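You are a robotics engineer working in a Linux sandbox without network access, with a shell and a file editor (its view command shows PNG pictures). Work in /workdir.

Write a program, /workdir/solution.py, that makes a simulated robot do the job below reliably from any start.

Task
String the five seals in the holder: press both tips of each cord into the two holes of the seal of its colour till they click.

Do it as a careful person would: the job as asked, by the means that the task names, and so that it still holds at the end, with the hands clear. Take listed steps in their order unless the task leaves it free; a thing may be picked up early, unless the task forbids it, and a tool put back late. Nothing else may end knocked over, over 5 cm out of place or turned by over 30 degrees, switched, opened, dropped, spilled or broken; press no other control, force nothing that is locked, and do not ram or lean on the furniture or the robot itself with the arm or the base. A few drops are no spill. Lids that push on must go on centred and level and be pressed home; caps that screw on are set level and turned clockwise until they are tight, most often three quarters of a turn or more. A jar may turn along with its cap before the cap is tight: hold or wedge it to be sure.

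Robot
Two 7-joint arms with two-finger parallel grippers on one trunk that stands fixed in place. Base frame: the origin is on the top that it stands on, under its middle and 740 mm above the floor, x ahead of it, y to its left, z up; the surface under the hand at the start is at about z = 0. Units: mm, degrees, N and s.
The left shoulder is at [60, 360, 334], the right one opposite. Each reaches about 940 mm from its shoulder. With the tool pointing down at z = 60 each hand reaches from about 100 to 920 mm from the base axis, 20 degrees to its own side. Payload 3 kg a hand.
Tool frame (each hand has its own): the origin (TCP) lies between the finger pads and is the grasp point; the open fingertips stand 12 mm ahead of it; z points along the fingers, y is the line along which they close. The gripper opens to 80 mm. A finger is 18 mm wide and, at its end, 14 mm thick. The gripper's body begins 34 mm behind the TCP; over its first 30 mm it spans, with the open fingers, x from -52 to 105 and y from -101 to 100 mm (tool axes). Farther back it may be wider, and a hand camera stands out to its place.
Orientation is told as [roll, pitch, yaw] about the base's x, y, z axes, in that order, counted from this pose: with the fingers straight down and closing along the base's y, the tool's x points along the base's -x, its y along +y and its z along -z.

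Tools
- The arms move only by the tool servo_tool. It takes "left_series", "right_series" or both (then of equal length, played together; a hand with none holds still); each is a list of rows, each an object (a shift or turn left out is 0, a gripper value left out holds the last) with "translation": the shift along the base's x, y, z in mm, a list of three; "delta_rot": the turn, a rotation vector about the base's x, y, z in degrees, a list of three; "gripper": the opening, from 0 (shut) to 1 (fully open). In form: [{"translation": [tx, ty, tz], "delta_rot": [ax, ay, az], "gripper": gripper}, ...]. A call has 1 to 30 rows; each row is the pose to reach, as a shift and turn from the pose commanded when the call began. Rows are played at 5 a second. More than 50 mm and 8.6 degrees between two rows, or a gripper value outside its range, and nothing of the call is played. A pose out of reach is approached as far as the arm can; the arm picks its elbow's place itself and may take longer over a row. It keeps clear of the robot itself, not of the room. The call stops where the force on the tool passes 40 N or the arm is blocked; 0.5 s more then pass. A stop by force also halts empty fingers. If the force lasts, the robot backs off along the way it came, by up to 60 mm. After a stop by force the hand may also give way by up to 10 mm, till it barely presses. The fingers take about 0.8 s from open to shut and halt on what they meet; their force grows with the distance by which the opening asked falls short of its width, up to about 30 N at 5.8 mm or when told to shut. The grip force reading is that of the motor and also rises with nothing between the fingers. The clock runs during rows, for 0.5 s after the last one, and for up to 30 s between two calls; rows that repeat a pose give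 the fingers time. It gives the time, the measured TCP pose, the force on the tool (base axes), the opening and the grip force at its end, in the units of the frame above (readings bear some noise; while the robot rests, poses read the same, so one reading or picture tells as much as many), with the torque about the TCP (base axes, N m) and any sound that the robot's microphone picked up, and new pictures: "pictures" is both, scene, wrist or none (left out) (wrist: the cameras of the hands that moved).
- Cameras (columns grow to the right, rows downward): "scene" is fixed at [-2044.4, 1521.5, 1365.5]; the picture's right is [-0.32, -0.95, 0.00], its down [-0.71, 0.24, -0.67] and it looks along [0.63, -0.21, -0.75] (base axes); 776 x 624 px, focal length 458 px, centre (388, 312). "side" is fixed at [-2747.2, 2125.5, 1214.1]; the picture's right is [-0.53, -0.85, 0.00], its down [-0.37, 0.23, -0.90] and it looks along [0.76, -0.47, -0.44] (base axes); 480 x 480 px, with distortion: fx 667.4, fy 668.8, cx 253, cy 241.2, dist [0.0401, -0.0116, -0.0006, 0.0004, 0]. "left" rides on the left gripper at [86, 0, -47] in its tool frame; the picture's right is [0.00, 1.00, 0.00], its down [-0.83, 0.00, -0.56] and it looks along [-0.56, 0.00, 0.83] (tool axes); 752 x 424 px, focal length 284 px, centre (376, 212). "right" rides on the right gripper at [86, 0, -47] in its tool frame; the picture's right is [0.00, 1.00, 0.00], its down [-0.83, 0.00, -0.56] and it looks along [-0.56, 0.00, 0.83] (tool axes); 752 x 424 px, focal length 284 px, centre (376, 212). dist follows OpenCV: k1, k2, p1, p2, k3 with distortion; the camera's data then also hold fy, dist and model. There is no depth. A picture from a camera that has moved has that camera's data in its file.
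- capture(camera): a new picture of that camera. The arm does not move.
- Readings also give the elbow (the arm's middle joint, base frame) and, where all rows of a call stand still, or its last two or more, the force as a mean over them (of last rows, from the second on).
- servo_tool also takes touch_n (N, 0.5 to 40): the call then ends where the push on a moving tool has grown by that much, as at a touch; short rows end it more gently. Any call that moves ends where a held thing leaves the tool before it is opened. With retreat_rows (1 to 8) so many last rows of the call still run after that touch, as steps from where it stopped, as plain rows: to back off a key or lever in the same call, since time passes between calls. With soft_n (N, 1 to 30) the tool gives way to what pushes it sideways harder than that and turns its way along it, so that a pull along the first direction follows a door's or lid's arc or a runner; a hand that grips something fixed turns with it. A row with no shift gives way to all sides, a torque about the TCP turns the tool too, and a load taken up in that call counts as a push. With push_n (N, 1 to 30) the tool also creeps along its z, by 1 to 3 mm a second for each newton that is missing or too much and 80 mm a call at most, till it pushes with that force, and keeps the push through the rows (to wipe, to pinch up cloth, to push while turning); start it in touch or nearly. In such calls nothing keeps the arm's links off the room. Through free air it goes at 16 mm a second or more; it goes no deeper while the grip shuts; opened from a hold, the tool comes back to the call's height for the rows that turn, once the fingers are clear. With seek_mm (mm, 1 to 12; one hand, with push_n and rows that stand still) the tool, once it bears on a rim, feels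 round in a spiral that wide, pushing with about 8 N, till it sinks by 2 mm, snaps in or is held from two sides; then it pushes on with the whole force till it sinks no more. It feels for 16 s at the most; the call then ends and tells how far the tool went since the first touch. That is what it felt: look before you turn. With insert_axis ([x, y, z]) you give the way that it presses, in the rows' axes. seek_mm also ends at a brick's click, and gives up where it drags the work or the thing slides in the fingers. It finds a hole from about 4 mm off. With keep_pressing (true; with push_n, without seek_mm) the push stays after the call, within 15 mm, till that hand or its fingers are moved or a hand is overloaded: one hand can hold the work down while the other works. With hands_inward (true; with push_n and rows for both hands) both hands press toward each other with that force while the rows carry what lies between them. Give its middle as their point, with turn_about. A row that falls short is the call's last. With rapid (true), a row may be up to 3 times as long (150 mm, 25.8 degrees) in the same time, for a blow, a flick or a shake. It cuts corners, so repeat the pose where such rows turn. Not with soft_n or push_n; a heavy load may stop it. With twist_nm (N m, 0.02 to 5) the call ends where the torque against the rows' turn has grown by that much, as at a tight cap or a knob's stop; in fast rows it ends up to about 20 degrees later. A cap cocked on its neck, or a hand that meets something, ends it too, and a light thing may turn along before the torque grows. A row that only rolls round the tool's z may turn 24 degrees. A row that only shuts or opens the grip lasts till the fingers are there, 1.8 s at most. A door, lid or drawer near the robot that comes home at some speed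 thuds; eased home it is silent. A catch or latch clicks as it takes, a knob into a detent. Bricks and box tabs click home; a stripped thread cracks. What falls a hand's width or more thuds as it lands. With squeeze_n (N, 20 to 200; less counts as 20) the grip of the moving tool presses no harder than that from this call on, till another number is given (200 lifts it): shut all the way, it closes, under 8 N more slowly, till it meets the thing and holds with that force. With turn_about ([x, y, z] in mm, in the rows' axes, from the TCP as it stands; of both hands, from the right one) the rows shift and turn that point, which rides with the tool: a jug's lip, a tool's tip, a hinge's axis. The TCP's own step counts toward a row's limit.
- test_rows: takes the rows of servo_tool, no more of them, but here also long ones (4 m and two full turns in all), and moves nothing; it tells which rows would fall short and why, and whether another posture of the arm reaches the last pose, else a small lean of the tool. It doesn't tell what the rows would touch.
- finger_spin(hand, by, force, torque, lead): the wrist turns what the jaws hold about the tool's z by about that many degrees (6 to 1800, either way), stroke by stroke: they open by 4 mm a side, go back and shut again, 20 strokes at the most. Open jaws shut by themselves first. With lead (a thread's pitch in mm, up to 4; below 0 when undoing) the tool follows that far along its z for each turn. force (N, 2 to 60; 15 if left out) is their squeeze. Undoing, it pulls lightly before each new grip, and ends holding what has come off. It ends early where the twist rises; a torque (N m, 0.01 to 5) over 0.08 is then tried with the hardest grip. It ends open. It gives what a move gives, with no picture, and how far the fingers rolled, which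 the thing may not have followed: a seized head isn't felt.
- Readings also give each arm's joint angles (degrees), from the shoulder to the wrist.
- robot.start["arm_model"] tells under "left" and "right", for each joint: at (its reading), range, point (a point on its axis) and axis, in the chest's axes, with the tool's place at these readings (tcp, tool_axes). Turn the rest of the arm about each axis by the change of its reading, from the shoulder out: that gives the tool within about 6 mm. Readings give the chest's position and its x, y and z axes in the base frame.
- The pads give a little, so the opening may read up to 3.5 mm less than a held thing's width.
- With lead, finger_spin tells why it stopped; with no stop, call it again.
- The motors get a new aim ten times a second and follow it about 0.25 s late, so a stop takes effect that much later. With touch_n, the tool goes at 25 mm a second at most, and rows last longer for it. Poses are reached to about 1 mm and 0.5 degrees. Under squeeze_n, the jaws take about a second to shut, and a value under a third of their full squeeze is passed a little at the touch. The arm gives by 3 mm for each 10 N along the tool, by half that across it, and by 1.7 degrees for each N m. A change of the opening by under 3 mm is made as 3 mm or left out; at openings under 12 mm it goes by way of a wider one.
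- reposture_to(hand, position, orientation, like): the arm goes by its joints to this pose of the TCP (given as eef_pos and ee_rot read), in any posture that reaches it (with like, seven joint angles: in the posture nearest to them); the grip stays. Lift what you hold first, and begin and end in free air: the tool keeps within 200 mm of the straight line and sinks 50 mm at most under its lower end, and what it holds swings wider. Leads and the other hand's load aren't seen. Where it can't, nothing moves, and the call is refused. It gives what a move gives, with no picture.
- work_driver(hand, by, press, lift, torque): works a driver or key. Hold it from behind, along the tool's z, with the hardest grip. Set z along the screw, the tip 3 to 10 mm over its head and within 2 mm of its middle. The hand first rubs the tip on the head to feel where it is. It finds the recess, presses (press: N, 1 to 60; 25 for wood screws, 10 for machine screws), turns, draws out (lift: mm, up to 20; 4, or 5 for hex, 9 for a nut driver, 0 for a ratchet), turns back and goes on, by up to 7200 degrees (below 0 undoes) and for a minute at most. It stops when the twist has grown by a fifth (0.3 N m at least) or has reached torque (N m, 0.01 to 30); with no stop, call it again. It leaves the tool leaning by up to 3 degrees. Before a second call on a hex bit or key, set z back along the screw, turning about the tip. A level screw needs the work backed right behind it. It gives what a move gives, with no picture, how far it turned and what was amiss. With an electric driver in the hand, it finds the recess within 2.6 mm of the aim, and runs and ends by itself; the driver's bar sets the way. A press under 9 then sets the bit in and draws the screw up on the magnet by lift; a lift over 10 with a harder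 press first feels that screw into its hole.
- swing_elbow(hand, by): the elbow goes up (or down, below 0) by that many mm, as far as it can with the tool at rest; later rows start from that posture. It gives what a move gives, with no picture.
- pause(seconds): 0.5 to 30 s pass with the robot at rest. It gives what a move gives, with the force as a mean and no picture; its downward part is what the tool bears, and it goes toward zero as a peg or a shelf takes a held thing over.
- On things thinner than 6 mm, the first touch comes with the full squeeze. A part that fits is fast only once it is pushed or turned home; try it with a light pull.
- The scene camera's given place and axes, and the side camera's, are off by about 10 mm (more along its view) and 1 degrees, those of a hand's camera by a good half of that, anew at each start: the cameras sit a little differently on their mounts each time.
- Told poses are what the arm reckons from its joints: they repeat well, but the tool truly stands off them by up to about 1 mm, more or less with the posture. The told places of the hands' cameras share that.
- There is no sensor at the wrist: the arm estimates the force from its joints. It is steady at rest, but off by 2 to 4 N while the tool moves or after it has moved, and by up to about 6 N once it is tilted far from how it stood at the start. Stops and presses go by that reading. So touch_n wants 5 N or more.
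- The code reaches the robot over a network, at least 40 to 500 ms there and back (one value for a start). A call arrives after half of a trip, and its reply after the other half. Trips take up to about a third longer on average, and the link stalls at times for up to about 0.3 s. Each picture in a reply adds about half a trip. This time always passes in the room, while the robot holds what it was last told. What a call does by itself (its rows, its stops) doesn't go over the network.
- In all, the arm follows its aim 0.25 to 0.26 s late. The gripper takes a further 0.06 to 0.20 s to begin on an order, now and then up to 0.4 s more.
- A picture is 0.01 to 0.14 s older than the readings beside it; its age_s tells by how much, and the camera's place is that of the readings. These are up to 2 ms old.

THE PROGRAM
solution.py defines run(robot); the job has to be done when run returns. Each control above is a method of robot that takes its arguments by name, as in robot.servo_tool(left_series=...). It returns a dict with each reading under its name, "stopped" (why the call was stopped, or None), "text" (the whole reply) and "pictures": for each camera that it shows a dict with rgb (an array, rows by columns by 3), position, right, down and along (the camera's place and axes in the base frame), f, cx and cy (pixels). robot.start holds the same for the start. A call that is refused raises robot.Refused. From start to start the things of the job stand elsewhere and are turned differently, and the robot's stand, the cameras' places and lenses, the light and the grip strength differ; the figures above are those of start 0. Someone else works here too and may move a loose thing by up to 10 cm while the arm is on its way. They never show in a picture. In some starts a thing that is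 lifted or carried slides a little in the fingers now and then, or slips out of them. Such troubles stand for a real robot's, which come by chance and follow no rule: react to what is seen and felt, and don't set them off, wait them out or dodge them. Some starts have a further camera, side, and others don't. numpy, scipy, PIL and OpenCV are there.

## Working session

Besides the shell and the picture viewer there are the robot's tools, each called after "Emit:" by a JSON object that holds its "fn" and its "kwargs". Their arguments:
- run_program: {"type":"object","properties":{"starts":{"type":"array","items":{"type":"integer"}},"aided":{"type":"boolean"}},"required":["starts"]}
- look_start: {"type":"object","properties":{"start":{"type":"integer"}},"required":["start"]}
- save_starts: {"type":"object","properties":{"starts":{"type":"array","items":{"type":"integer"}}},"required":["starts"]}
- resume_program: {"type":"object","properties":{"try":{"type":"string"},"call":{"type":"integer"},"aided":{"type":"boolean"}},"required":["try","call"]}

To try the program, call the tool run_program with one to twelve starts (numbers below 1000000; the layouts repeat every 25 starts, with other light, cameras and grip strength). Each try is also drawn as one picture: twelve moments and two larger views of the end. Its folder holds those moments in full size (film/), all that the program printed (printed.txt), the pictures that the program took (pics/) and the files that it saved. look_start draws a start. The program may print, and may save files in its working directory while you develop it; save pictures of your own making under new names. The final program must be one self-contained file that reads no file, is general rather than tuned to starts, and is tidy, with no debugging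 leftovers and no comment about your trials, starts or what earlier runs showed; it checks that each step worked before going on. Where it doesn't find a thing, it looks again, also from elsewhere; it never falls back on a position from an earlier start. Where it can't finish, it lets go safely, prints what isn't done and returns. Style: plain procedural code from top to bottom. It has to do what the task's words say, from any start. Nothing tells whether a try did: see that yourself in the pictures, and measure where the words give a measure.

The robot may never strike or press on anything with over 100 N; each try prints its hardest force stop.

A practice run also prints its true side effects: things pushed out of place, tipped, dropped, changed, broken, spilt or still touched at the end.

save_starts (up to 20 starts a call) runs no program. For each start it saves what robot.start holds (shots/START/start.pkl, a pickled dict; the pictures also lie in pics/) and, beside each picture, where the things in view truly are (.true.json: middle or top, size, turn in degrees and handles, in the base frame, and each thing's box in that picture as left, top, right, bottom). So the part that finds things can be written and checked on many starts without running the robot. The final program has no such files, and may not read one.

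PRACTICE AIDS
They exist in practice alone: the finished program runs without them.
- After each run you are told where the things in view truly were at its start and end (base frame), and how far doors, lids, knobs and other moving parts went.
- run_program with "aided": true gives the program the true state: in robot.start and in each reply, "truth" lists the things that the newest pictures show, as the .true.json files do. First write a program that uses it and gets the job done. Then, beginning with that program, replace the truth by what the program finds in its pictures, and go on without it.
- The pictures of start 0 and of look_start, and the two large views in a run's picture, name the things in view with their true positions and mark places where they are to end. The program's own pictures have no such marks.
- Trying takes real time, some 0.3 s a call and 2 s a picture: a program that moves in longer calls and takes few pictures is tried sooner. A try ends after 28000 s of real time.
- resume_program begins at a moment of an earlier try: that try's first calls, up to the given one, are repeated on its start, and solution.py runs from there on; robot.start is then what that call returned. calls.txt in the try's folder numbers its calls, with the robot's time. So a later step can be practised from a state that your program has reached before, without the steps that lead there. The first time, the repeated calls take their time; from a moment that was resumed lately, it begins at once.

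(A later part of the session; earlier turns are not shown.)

```bash
cd /workdir && cat src/10_head.py src/20_kin.py src/30_motion.py
```

```text
"""Strings five loop seals: both tips of each cord go into the seal of its colour.

A tip lies on the bench but goes in upright.  So it is taken with the hand leaning
one way and pressed home with the hand leaning the other way.  A tip that cannot be
taken like that is first laid down where it can.  Units are mm, degrees and N.
"""
from itertools import islice, product
from types import SimpleNamespace

import cv2
import numpy as np
from scipy.optimize import least_squares
from scipy.spatial.transform import Rotation

HANDS = ('right', 'left')
SIDE = {'left': 1, 'right': -1}
OTHER = {'left': 'right', 'right': 'left'}
COLOURS = ('red', 'gold', 'blue', 'green', 'white')
UP = np.array([0.0, 0.0, 1.0])

# The arms.
LIMITS = np.array([[-164, 164], [-99, 99], [-164, 164], [6, 174], [-164, 164], [-33, 179], [-209, 119]], float)
UPPER_ARM, FOREARM, ELBOW_OFFSET, WRIST_OFFSET, WRIST_TO_TCP = 316.0, 384.0, 82.5, 88.0, 207.0
FINGERS_DOWN = np.diag([-1.0, 1.0, -1.0])
CAMERA_PLACE, CAMERA_GAZE = np.array([86.0, 0.0, -47.0]), np.array([-0.45, 0.0, 0.89])
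CAMERA_AXES = np.array([[0.0, -0.8269, -0.5623], [1.0, 0.0, 0.0], [0.0, -0.5623, 0.8269]])
MOUNT_SPREAD = np.array([5, 5, 5, 0.7, 0.7, 0.7, 0.4])
FINGER_OUTLINE = [[(10, -1, 13.5), (10, 15, 13.5), (10, -1, -7), (10, 16, -7)],
                  [(12, 6, -4), (12, 17, -4), (13, 12, -40), (13, 36, -40), (13, 31, -18)]]
PARKED = np.array([40.0, -8.0, -58.0, 138.0, 0.0, 45.0, -20.0])
READY = np.array([55.0, -10.0, 0.0, 135.0, 0.0, 55.0, -45.0])

# The things of the job.  Places along a tip count from its middle toward the pin.
BARREL_RADIUS, PIN_RADIUS, CORD_RADIUS = 4.0, 1.8, 1.2
TIP_TAIL, TIP_TAPER, TIP_SHOULDER, TIP_END = -14.5, -8.5, 5.5, 14.5
TINTS = {'red': (0.69, 0.15, 0.16), 'gold': (0.53, 0.37, 0.10), 'blue': (0.16, 0.26, 0.58),
         'green': (0.17, 0.57, 0.26), 'white': (0.35, 0.33, 0.32)}
BARREL_PROFILE = [(TIP_TAIL, 1.8), (TIP_TAPER, BARREL_RADIUS), (TIP_SHOULDER, BARREL_RADIUS)]
PIN_PROFILE = [(TIP_SHOULDER, PIN_RADIUS), (11.5, PIN_RADIUS), (TIP_END, 0.7)]
CORD_LENGTH, PIN_DEPTH = 235.0, 9.0
SEAL_TOP, SEAL_HALF, SEAL_PITCH, HOLE_OFFSET = 54.0, (5.5, 18.0), 80.0, 10.5
HOLDER_HALF = (23.0, 200.0, 15.0)
CHART_WIDTH, CHART_HEIGHT, CHART_LEAN = 300.0, 205.0, 30.0
MAP_MIDDLE, MAP_HALF = np.array([220.0, 0.0]), np.array([260.0, 380.0])

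# How the work is done.
NARROW = 15.0
PRESS_GRIP = SimpleNamespace(lean=45, flip=0, skew=0, at=-7.3, opening=NARROW)
CARRY_GRIPS = [SimpleNamespace(lean=lean, flip=flip, skew=skew, at=-2.0, opening=NARROW + 0.2 * abs(skew))
               for lean in (0, 20, 40, -15, -30) for flip in (0, 180) for skew in (0, 25, -25, 45, -45)]
PICK_LIFT, PRESS_LIFT = 45.0 * UP, 62.0 * UP
SLACK_SPAN = 170.0
ROUTE_SHARES, FREE_HEIGHT, CARRY_HEIGHT = (0, 0.2, 0.8, 1), 125.0, 95.0
PROBES = [(0, 0), (-2, 0), (2, 0), (0, 2), (0, -2), (-4, 0), (4, 0)]
MOST_STEPS, MOST_SETBACKS = 70, 9
MOST_STEPS = 44  #D
CALIBRATION_VIEWS = [(180, 34, 350, 0), (100, 20, 210, -30), (-170, 0, 220, 60), (-90, 42, 210, -30),
                     (-130, 25, 260, 0), (135, 25, 260, 0), (180, 20, 300, 0)]
SURVEY_VIEWS = [(-70, 0, 180, 34, 340), (30, 0, 180, 40, 330), (-100, -130, -150, 30, 240), (-100, 130, 150, 30, 240)]


class Setback(Exception):
    """A step did not work out; the caller looks again and tries anew."""


# ---------------------------------------------------------------- geometry

def unit(v):
    v = np.asarray(v, float)
    return v / np.maximum(np.linalg.norm(v, axis=-1, keepdims=True), 1e-9)


def rot(vector):
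    return Rotation.from_rotvec(np.radians(vector)).as_matrix()


def rotvec(matrix):
    return np.degrees(Rotation.from_matrix(matrix).as_rotvec())


def heading(azimuth):
    a = np.radians(azimuth)
    return np.stack([np.cos(a), np.sin(a), 0 * a], -1)


def azimuth_of(v):
    return np.degrees(np.arctan2(v[1], v[0]))


def leaning(azimuth, lean):
    """Tool axes with the camera on the side of azimuth and the fingers leaning toward it."""
    return rot([0, 0, azimuth + 180.0]) @ rot([0, lean, 0]) @ FINGERS_DOWN


# ---------------------------------------------------------------- kinematics

def shoulder(hand):
    return np.array([60.0, 360.0 * SIDE[hand], 334.0])


def turned(axes, about, angle):
    """A stack of frames, each turned about one of its own axes (radians)."""
    i, j = (about + 1) % 3, (about + 2) % 3
    c, s = np.cos(angle)[:, None], np.sin(angle)[:, None]
    out = axes.copy()
    out[:, :, i] = c * axes[:, :, i] + s * axes[:, :, j]
    out[:, :, j] = c * axes[:, :, j] - s * axes[:, :, i]
    return out


def link_frames(hand, q):
    """Origin and axes of the seven links for a stack of postures; the last is the tool."""
    a = np.radians(np.atleast_2d(q))
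    mirror = -SIDE[hand]
    top = np.tile(shoulder(hand), (len(a), 1))
    r1 = turned(np.tile(np.eye(3), (len(a), 1, 1)), 2, mirror * a[:, 0])
    r2 = turned(r1, 1, a[:, 1])
    r3 = turned(r2, 2, mirror * a[:, 2])
    elbow = top + r3 @ [ELBOW_OFFSET, 0, UPPER_ARM]
    r4 = turned(r3, 1, a[:, 3])
    wrist = elbow + r4 @ [-ELBOW_OFFSET, 0, FOREARM]
    r5 = turned(r4, 2, mirror * a[:, 4])
    r6 = turned(r5, 1, a[:, 5])
    tcp = wrist + r6 @ [-WRIST_OFFSET, 0, WRIST_TO_TCP]
    r7 = turned(r6, 2, mirror * a[:, 6])
    return [(top, r1), (top, r2), (elbow, r3), (elbow, r4), (wrist, r5), (wrist, r6), (tcp, r7)]


def tool_pose(hand, q):
    place, axes = link_frames(hand, q)[-1]
    return place[0], axes[0]


def tool_places(hand, q):
    return link_frames(hand, q)[-1][0]


def joint_room(q):
    return np.minimum(q - LIMITS[:, 0], LIMITS[:, 1] - q)


def postures(hand, place, axes, step=3.0):
    """The elbow-up postures that reach a tool pose, in closed form for a range of last joint angles."""
    mirror = -SIDE[hand]
    q7 = np.radians(np.arange(LIMITS[6, 0] + 4, LIMITS[6, 1] - 4, step))
    r6 = turned(np.tile(axes, (len(q7), 1, 1)), 2, -mirror * q7)
    span = place - r6 @ [-WRIST_OFFSET, 0, WRIST_TO_TCP] - shoulder(hand)
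    a, b = np.hypot(UPPER_ARM, ELBOW_OFFSET), np.hypot(FOREARM, ELBOW_OFFSET)
    span6 = np.einsum('nij,ni->nj', r6, span)
    with np.errstate(invalid='ignore', divide='ignore'):
        q4 = (np.arccos(((span ** 2).sum(1) - a * a - b * b) / (2 * a * b))
              + np.arctan2(ELBOW_OFFSET, UPPER_ARM) + np.arctan2(ELBOW_OFFSET, FOREARM))
        along = ELBOW_OFFSET * np.sin(q4) + UPPER_ARM * np.cos(q4) + FOREARM
        spread = np.arccos(along / np.hypot(span6[:, 0], span6[:, 2]))
    found = []
    for wrist_way in (1, -1):
        q6 = (np.arctan2(-span6[:, 0], span6[:, 2]) + wrist_way * spread + 1.5) % (2 * np.pi) - 1.5
        r5 = turned(r6, 1, -q6)
        span5 = np.einsum('nij,ni->nj', r5, span)
        q5 = np.arctan2(span5[:, 1], -span5[:, 0])
        r3 = turned(turned(r5, 2, -q5), 1, -q4)
        for s in (1, -1):
            q1 = np.arctan2(s * r3[:, 1, 2], s * r3[:, 0, 2])
            q2 = s * np.arccos(np.clip(r3[:, 2, 2], -1, 1))
            q3 = np.arctan2(s * r3[:, 2, 1], -s * r3[:, 2, 0])
            found.append(np.degrees(np.stack([mirror * q1, q2, mirror * q3, q4, mirror * q5, q6, q7], 1)))
    q = np.concatenate(found)
    return q[(joint_room(q) >= 4).all(1) & (np.abs(q[:, 2]) < 95) & (q[:, 0] > -45) & (np.abs(q[:, 1]) < 75)]


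def shifted(hand, q, shift, turn=np.zeros(3)):
    """The postures that a stack of postures ends in when the tool is shifted and turned."""
    start, facing = link_frames(hand, q)[-1]
    for share in (0.25, 0.5, 0.75, 1, 1):
        frames = link_frames(hand, q)
        place, axes = frames[-1]
        spins = np.stack([a[:, :, 1] if k % 2 else -SIDE[hand] * a[:, :, 2] for k, (_, a) in enumerate(frames)], 1)
        levers = place[:, None] - np.stack([frames[k][0] for k in (0, 0, 0, 3, 4, 4, 6)], 1)
        effect = np.dstack([np.cross(spins, levers), 200 * spins])
        error = np.hstack([start + share * shift - place, 100 * np.cross(axes, rot(share * turn) @ facing, axis=1).sum(2)])
        pull = np.linalg.solve(effect.transpose(0, 2, 1) @ effect + 25 * np.eye(6), error[..., None])
        q = q + np.degrees(effect @ pull)[..., 0]
    return q


# ---------------------------------------------------------------- clearances

def arm_balls(opening):
    """Balls (link, x, y, z, radius) that cover an arm, its hand, its camera and its fingers."""
    finger = opening / 2 + 7
    balls = [(1, 0, 80, 0, 60), (1, 0, 30, 70, 60), (1, 0, 0, 160, 60),
             (2, -82, 0, -85, 60), (2, 0, 55, 0, 58), (3, 0, -55, 0, 58), (3, 0, 0, 0, 58), (3, -82, 0, 75, 60),
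             (4, 0, 0, -235, 62), (4, 0, 45, -180, 52), (4, 0, 80, -130, 38), (4, 0, 90, -90, 36),
             (4, 0, 95, -50, 38), (4, 0, 45, 0, 52), (4, 0, 82, 0, 52),
             (5, 0, 0, 0, 52), (5, -45, 0, -5, 50), (5, -85, 0, 10, 50), (5, -86, 0, -38, 50), (5, -88, 0, 60, 48),
             (6, 0, 50, -130, 27), (6, 0, 70, -127, 23), (6, 0, -65, -118, 12), (6, 0, -93, -112, 14),
             (6, 0, 0, -95, 33), (6, 26, 0, -120, 22), (6, -26, 0, -120, 22),
             (6, 91, 0, -59, 22), (6, 65, 0, -78, 12), (6, 45, 0, -85, 12)]
    balls += [(6, 0, y, z, 22) for y in (-83, -55, -28, 0, 28, 55, 83) for z in (-85, -52)]
    balls += [(6, -41, y, z, 15) for y in (-8, 8) for z in (-56, -76)]
    balls += [(6, 0, s * (finger + y), z, r) for s in (1, -1) for y, z, r in ((0, 2, 12), (8, -20, 14))]
    return np.array(balls, float)


def box(centre, half, axes=np.eye(3)):
    return np.asarray(centre, float), np.asarray(axes, float), np.asarray(half, float), 0.0


def rod(a, b, radius):
    """A capsule, told as a box without width that has a rounded skin."""
    a, b = np.asarray(a, float), np.asarray(b, float)
    z = unit(b - a)
    x = unit(np.cross(z, [0.31, 0.77, 0.55]))
    return (a + b) / 2, np.stack([x, np.cross(z, x), z], 1), np.array([0, 0, np.linalg.norm(b - a) / 2]), radius


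def distance_to(solids, points):
    """Signed distance from each point to the nearest of some solids."""
    flat = np.ascontiguousarray(points.reshape(-1, 3).T, np.float32)
    nearest = np.full(flat.shape[1], 1e4, np.float32)
    for centre, axes, half, skin in solids:
        d = np.abs(np.float32(axes.T) @ flat - np.float32(centre @ axes)[:, None]) - np.float32(half)[:, None]
        out = np.maximum(d, 0)
        gap = np.sqrt((out * out).sum(0)) + np.minimum(d.max(0), 0) - np.float32(skin)
        np.minimum(nearest, gap, out=nearest)
    return nearest.reshape(points.shape[:-1]).astype(float)


def base_solids(hand, spare=0):
    x, y, z = shoulder(hand)
    return [rod([x, y, 0], [x, y, 70], 102), rod([x, y, 0], [x, y, z], 62 + spare), box([x - 70, y, 60], [85, 98, 60])]


def mast_solids():
    return [rod([0, 0, 100], [-160, 0, 900], 30), rod([0, 0, -10], [0, 0, 20], 54), box([-14, 0, 96], [86, 25, 6])]


def bench_solids():
    """The bench top, the walls, and the room left for the stores at the back of the bench."""
    return [box([300, 0, -100], [2000, 2000, 100]), box([740, 0, 500], [100, 2000, 1000]),
            box([300, -880, 500], [2000, 100, 1000]),
            box([545, 600, 0], [105, 230, 110]), box([545, -600, 0], [100, 240, 175])]


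def chart_solids(foot, azimuth, half_width):
    """A board that leans back from the middle of its lower edge, and the stand behind it."""
    flat = rot([0, 0, azimuth])
    board = flat @ rot([0, CHART_LEAN, 0])
    return [box(foot + board @ [8, 0, CHART_HEIGHT / 2], [10, half_width, CHART_HEIGHT / 2 + 2], board),
            box(foot + flat @ [125, 0, 90], [25, half_width, 90], flat)]


def idle_arm_solids(hand, q):
    frames = [(place[0], axes[0]) for place, axes in link_frames(hand, q)]
    parts = [(0, (0, -80, 0), (0, 80, 0), 60), (0, (0, 0, -120), (0, -70, -20), 60), (1, (0, 60, 30), (0, 0, 230), 66),
             (2, (0, -60, 0), (0, 60, 0), 66), (3, (0, 0, 0), (-82, 0, 90), 70), (4, (0, 0, -260), (0, 70, 0), 74),
             (5, (0, 0, 0), (-88, 0, -20), 68), (6, (0, 0, -220), (0, 0, -40), 60), (6, (0, -70, -80), (0, 70, -80), 62),
             (6, (0, 0, -80), (91, 0, -59), 30)]
    return [rod(frames[k][0] + frames[k][1] @ a, frames[k][0] + frames[k][1] @ b, r) for k, a, b, r in parts]


def job_solids(job):
    """The holder, the seals, the chart and the tips that stand in the seals."""
    standing = [holes[k] for colour, holes in job.holes.items() for k in job.filled[colour]]
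    return sum(job.things.values(), []) + [rod(hole, hole + 17 * UP, BARREL_RADIUS + 0.5) for hole in standing]


def surroundings(job, hand, other_posture=PARKED):
    """All that one arm has to keep clear of, apart from itself."""
    other = OTHER[hand]
    return (bench_solids() + mast_solids() + base_solids(other, 40) + idle_arm_solids(other, other_posture)
            + job_solids(job))


def clearances(hand, q, solids, opening):
    """For a stack of postures, how far each ball of the arm is from the solids and from the arm's own links."""
    balls = arm_balls(opening)
    frames = link_frames(hand, q)
    link, radius = balls[:, 0].astype(int), balls[:, 4]
    centres = np.concatenate([frames[k][0][:, None] + balls[link == k, 1:4] @ frames[k][1].transpose(0, 2, 1)
                              for k in range(1, 7)], 1)
    gap = distance_to(solids, centres)
    gap[:, link >= 4] = np.minimum(gap[:, link >= 4], distance_to(base_solids(hand), centres[:, link >= 4]))
    own = [(0, link >= 4, SHOULDER_SOLIDS), (4, (link == 6) & (balls[:, 3] > -100), FOREARM_SOLIDS)]
    for k, chosen, parts in own:
        local = (centres[:, chosen] - frames[k][0][:, None]) @ frames[k][1]
        gap[:, chosen] = np.minimum(gap[:, chosen], distance_to(parts, local))
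    return gap - radius


SHOULDER_SOLIDS = [rod((0, -80, 0), (0, 80, 0), 60), rod((0, 0, -120), (0, -70, -20), 60)]
FOREARM_SOLIDS = [rod((0, 0, 0), (0, 80, 0), 48), rod((0, 85, 0), (0, 70, -200), 36)]


# ---------------------------------------------------------------- planning a way

def shortfalls(way, q, slack):
    """By how much each posture of a stack misses each demand of a way; slack widens the demands."""
    gap = clearances(way.hand, q, way.solids, way.opening)
    return np.hstack([way.gap + slack * way.more_gap - gap, 3 * (way.room + 3 * slack - joint_room(q))])


def is_clear(way, a, b, grace=0):
    q = np.linspace(a, b, int(np.abs(b - a).max() / 1.5) + 2)
    return shortfalls(way, q, 0).max() <= grace


def relaxed(way, q):
    """Bends a chain of postures toward its route and away from whatever is too near, and keeps it short."""
    n = len(q) - 2
    chain = np.kron(2.3 * np.eye(n) - np.eye(n, k=1) - np.eye(n, k=-1), np.eye(7))
    nudges = np.vstack([np.zeros(7), 0.3 * np.eye(7)])
    stations = (np.arange(4 * n + 4) + 0.5) / 4
    blend = np.maximum(1 - np.abs(stations[:, None] - np.arange(n + 2)), 0)
    slack = np.minimum(np.minimum(stations, stations[::-1]), 1)[:, None]
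    aims = np.stack([np.interp(stations / (n + 1), ROUTE_SHARES, column) for column in way.route.T], 1)
    for count in range(45):
        worst = 4 * np.arange(n + 1) + (np.maximum(shortfalls(way, blend @ q, slack), 0).sum(1).reshape(-1, 4) + [0, 1, 0, 0]).argmax(1)
        trials = ((blend[worst] @ q)[:, None] + nudges).reshape(-1, 7)
        miss = shortfalls(way, trials, np.repeat(slack[worst], 8, 0)).reshape(n + 1, 8, -1)
        stray = tool_places(way.hand, trials).reshape(n + 1, 8, 3) - aims[worst, None]
        tautness = 0.3 if way.carrying else np.where(stray[:, :1] * UP < 0, 0.2, 0.01)
        miss = np.dstack([miss * (miss[:, :1] > 0), tautness * stray])
        slope = (miss[:, 1:] - miss[:, :1]) / 0.3
        share = blend[worst, 1:-1]
        stiffness = np.einsum('sa,sb,sij->aibj', share, share, slope @ slope.transpose(0, 2, 1), optimize=True)
        pull = 2 * q[1:-1] - q[:-2] - q[2:] + 0.5 * share.T @ np.einsum('sik,sk->si', slope, miss[:, 0])
        step = -np.linalg.solve(chain + 0.5 * stiffness.reshape(7 * n, 7 * n), pull.ravel()).reshape(n, 7)
        q[1:-1] += step * min(0.7 if count < 25 else 0.3, 8 / (np.abs(step).max() + 1e-9))
        if np.abs(step).max() < 0.5:
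            break
    return q


def is_one_move(way, q):
    """Whether the arm may go from the first of some postures to the last by its joints in one call."""
    place = tool_places(way.hand, np.linspace(q[0], q[-1], len(q)))
    stray = place - tool_places(way.hand, q)
    bulge = np.linalg.norm(place - np.linspace(place[0], place[-1], len(q)), axis=1).max()
    dip = min(place[0, 2], place[-1, 2]) - place[:, 2].min()
    stride, leeway = (80, 20) if way.carrying else (120, 150)
    return (np.abs(q[-1] - q[0]).max() <= stride and np.linalg.norm(stray, axis=1).max() < leeway
            and stray[:, 2].min() > -25 and bulge < 110 and dip < 30 and is_clear(way, q[0], q[-1]))


def fewest_moves(way, q):
    stops, i = [], 0
    while i < len(q) - 1:
        i = next((j for j in range(len(q) - 1, i, -1) if is_one_move(way, q[i:j + 1])), None)
        if i is None:
            return None
        stops.append(q[i])
    return stops


def new_way(job, hand, start, goal, corners):
    """The demands on a way between two postures.  A tip is carried by two corners; an empty hand stays over the cords."""
    ends, opening = np.array([start, goal]), job.now[hand + '_opening']
    solids = surroundings(job, hand, joints(job, OTHER[hand]))
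    gap = clearances(hand, ends, solids, opening).min(0)
    a, b = tool_places(hand, ends)
    route = a + np.outer(ROUTE_SHARES, b - a)
    route[1:3] = np.maximum(route[1:3], [-np.inf, -np.inf, FREE_HEIGHT]) if corners is None else corners
    return SimpleNamespace(hand=hand, solids=solids, opening=opening, route=route, carrying=corners is not None,
                           gap=np.minimum(gap - 2, 14.0), more_gap=np.clip(gap - 10, 5, 14),
                           room=np.minimum(joint_room(ends).min(0) - 0.1, 3.0))


def plan_way(way, start, goal, dice, detour):
    """The postures to stop at from start to goal, by the shortest way that is clear or by a detour, or None."""
    middle = (start + goal) / 2
    least = int(np.linalg.norm(np.diff(way.route, axis=0), axis=1).sum() / 50)
    for attempt in range(detour, detour + 7):
        via = np.append(READY[:6], middle[6]) + (attempt > 1) * dice.normal(0, 22, 7) if attempt else middle
        legs = [np.linspace(a, b, max(int(np.abs(b - a).max() / 11) + 4, least)) for a, b in ((start, via), (via, goal))]
        stops = fewest_moves(way, relaxed(way, np.vstack([legs[0], legs[1][1:]])))
        if stops:
            if attempt: log('detour', attempt, start.round().tolist(), goal.round().tolist())  #D
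            return stops
    log('NOWAY', way.hand, start.round(1).tolist(), goal.round(1).tolist())  #D
    return None


# ---------------------------------------------------------------- moving

def note(job, reply):
    job.now.update(reply)
    job.clicked |= any(sound in str(reply.get('heard')) for sound in ('snap', 'click'))
    return reply


def joints(job, hand):
    return np.array(job.now[hand + '_joint angles'], float)


def pose(job, hand):
    turn = Rotation.from_euler('xyz', job.now[hand + '_ee_rot'], degrees=True).as_matrix()
    return np.array(job.now[hand + '_eef_pos'], float), turn @ FINGERS_DOWN


def play(job, hand, rows, **options):
    return note(job, job.robot.servo_tool(**{hand + '_series': rows}, **options))


def glide(job, hand, place, axes=None, stride=12.0, **options):
    """Moves the tool in a straight line, by stride mm a row."""
    here, facing = pose(job, hand)
    shift, turn = place - here, np.zeros(3) if axes is None else rotvec(axes @ facing.T)
    n = int(np.clip(np.ceil(max(np.linalg.norm(shift) / stride, np.linalg.norm(turn) / 6)), 1, 30))
    rows = [{'translation': (shift * k / n).tolist(), 'delta_rot': (turn * k / n).tolist()} for k in range(1, n + 1)]
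    return play(job, hand, rows, **options)


def glide_freely(job, hand, place, axes=None, stride=12.0):
    reply = glide(job, hand, place, axes, stride)
    if reply['stopped'] or np.linalg.norm(pose(job, hand)[0] - place) > 4:
        raise Setback('the hand fell short of its aim')


def can_glide(job, hand, place, axes):
    """Whether the arm, apart from its fingers, stays clear on a straight way to a tool pose."""
    here, facing = pose(job, hand)
    shift, turn = place - here, rotvec(axes @ facing.T)
    q = np.vstack([shifted(hand, joints(job, hand)[None], share * shift, share * turn) for share in (0.35, 0.7, 1)])
    return joint_room(q).min() > 3 and clearances(hand, q, surroundings(job, hand), NARROW)[:, :-4].min() > 4


def set_fingers(job, hand, opening):
    return play(job, hand, [{'gripper': opening / 80}])


def swing_to(job, hand, q):
    """Moves an arm by its joints; tells whether it took the order."""
    place, axes = tool_pose(hand, q)
    angles = Rotation.from_matrix(axes @ FINGERS_DOWN).as_euler('xyz', degrees=True)
    try:
        reply = note(job, job.robot.reposture_to(hand=hand, position=place.tolist(), orientation=angles.tolist(),
                                                 like=q.tolist()))
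    except job.robot.Refused:
        return False
    if reply['stopped']:
        raise Setback('the arm was stopped on its way')
    return True


def travel(job, hand, goal, corners=None):
    """Takes an arm to a posture through free air, and plans anew where it strays from the way or refuses it."""
    stops, refusals = [], 0
    while refusals < 8:
        q = joints(job, hand)
        way = new_way(job, hand, q, goal, corners)
        if not stops or not is_clear(way, q, stops[0], 3):
            stops = plan_way(way, q, goal, job.dice, int(refusals) // 2)
            refusals += 0.25
        if not stops:
            break
        if swing_to(job, hand, stops[0]):
            stops.pop(0)
            if not stops:
                return
        elif np.abs(goal - q).max() < 15 and can_glide(job, hand, *tool_pose(hand, goal)):
            return glide_freely(job, hand, *tool_pose(hand, goal))
        else:
            refusals += 1
            if not swing_to(job, hand, (q + stops[0]) / 2):
                stops, refusals = [], refusals + 1
    job.barred[hand].append(goal)
    raise Setback('the arm finds no way to its next posture')


def best_posture(hand, place, axes, solids, opening, near, least_gap=15.0):
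    """A posture for a tool pose that has room to move and lies near another one, or None."""
    q = postures(hand, place, axes)
    if not len(q):
        return None
    gap = clearances(hand, q, solids, opening).min(1)
    merit = np.minimum(gap, 30) + np.minimum(joint_room(q).min(1), 15) - 0.15 * np.linalg.norm(q - near, axis=1)
    best = np.argmax(merit - 1000 * (gap < least_gap))
    return q[best] if gap[best] >= least_gap else None


def view_pose(target, azimuth, lean, distance):
    """The tool pose whose camera sees a target in the middle of the part of its picture that the fingers leave."""
    axes = leaning(azimuth, lean)
    return np.asarray(target, float) - axes @ (CAMERA_PLACE + distance * CAMERA_GAZE), axes


def reach(job, hand, place, axes, opening, lift, least_gap=4.0):
    """How an arm best hovers at lift from a tool pose so that it can glide there, or None."""
    solids = surroundings(job, hand)
    high = postures(hand, place + lift, axes)
    if not len(high):
        return None
    low = shifted(hand, high, -lift)
    gap = np.minimum(clearances(hand, high, solids, opening) - 3, clearances(hand, low, solids, opening))[:, :-4]
    room = np.minimum(joint_room(high), joint_room(low)).min(1)
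    merit = (np.minimum(gap.min(1), 15) + 0.5 * np.minimum(gap[:, :15].min(1), 40) + np.minimum(room, 15)
             - 0.04 * np.linalg.norm((high - READY)[:, :6], axis=1) - 0.6 * np.clip(25 - high[:, 5], 0, 30)
             - 6 * (np.abs(high[:, 5]) < 9) - 0.2 * np.maximum(10 - high[:, 0], 0)
             - 1000 * ((gap.min(1) < least_gap) | (room < 4)))
    for barred in job.barred[hand]:
        merit -= 30 * (np.abs(high - barred).max(1) < 18)
    best = merit.argmax()
    if merit[best] < -500:
        return None
    return SimpleNamespace(hand=hand, place=place, axes=axes, opening=opening, lift=lift, hover=high[best], merit=merit[best])
```

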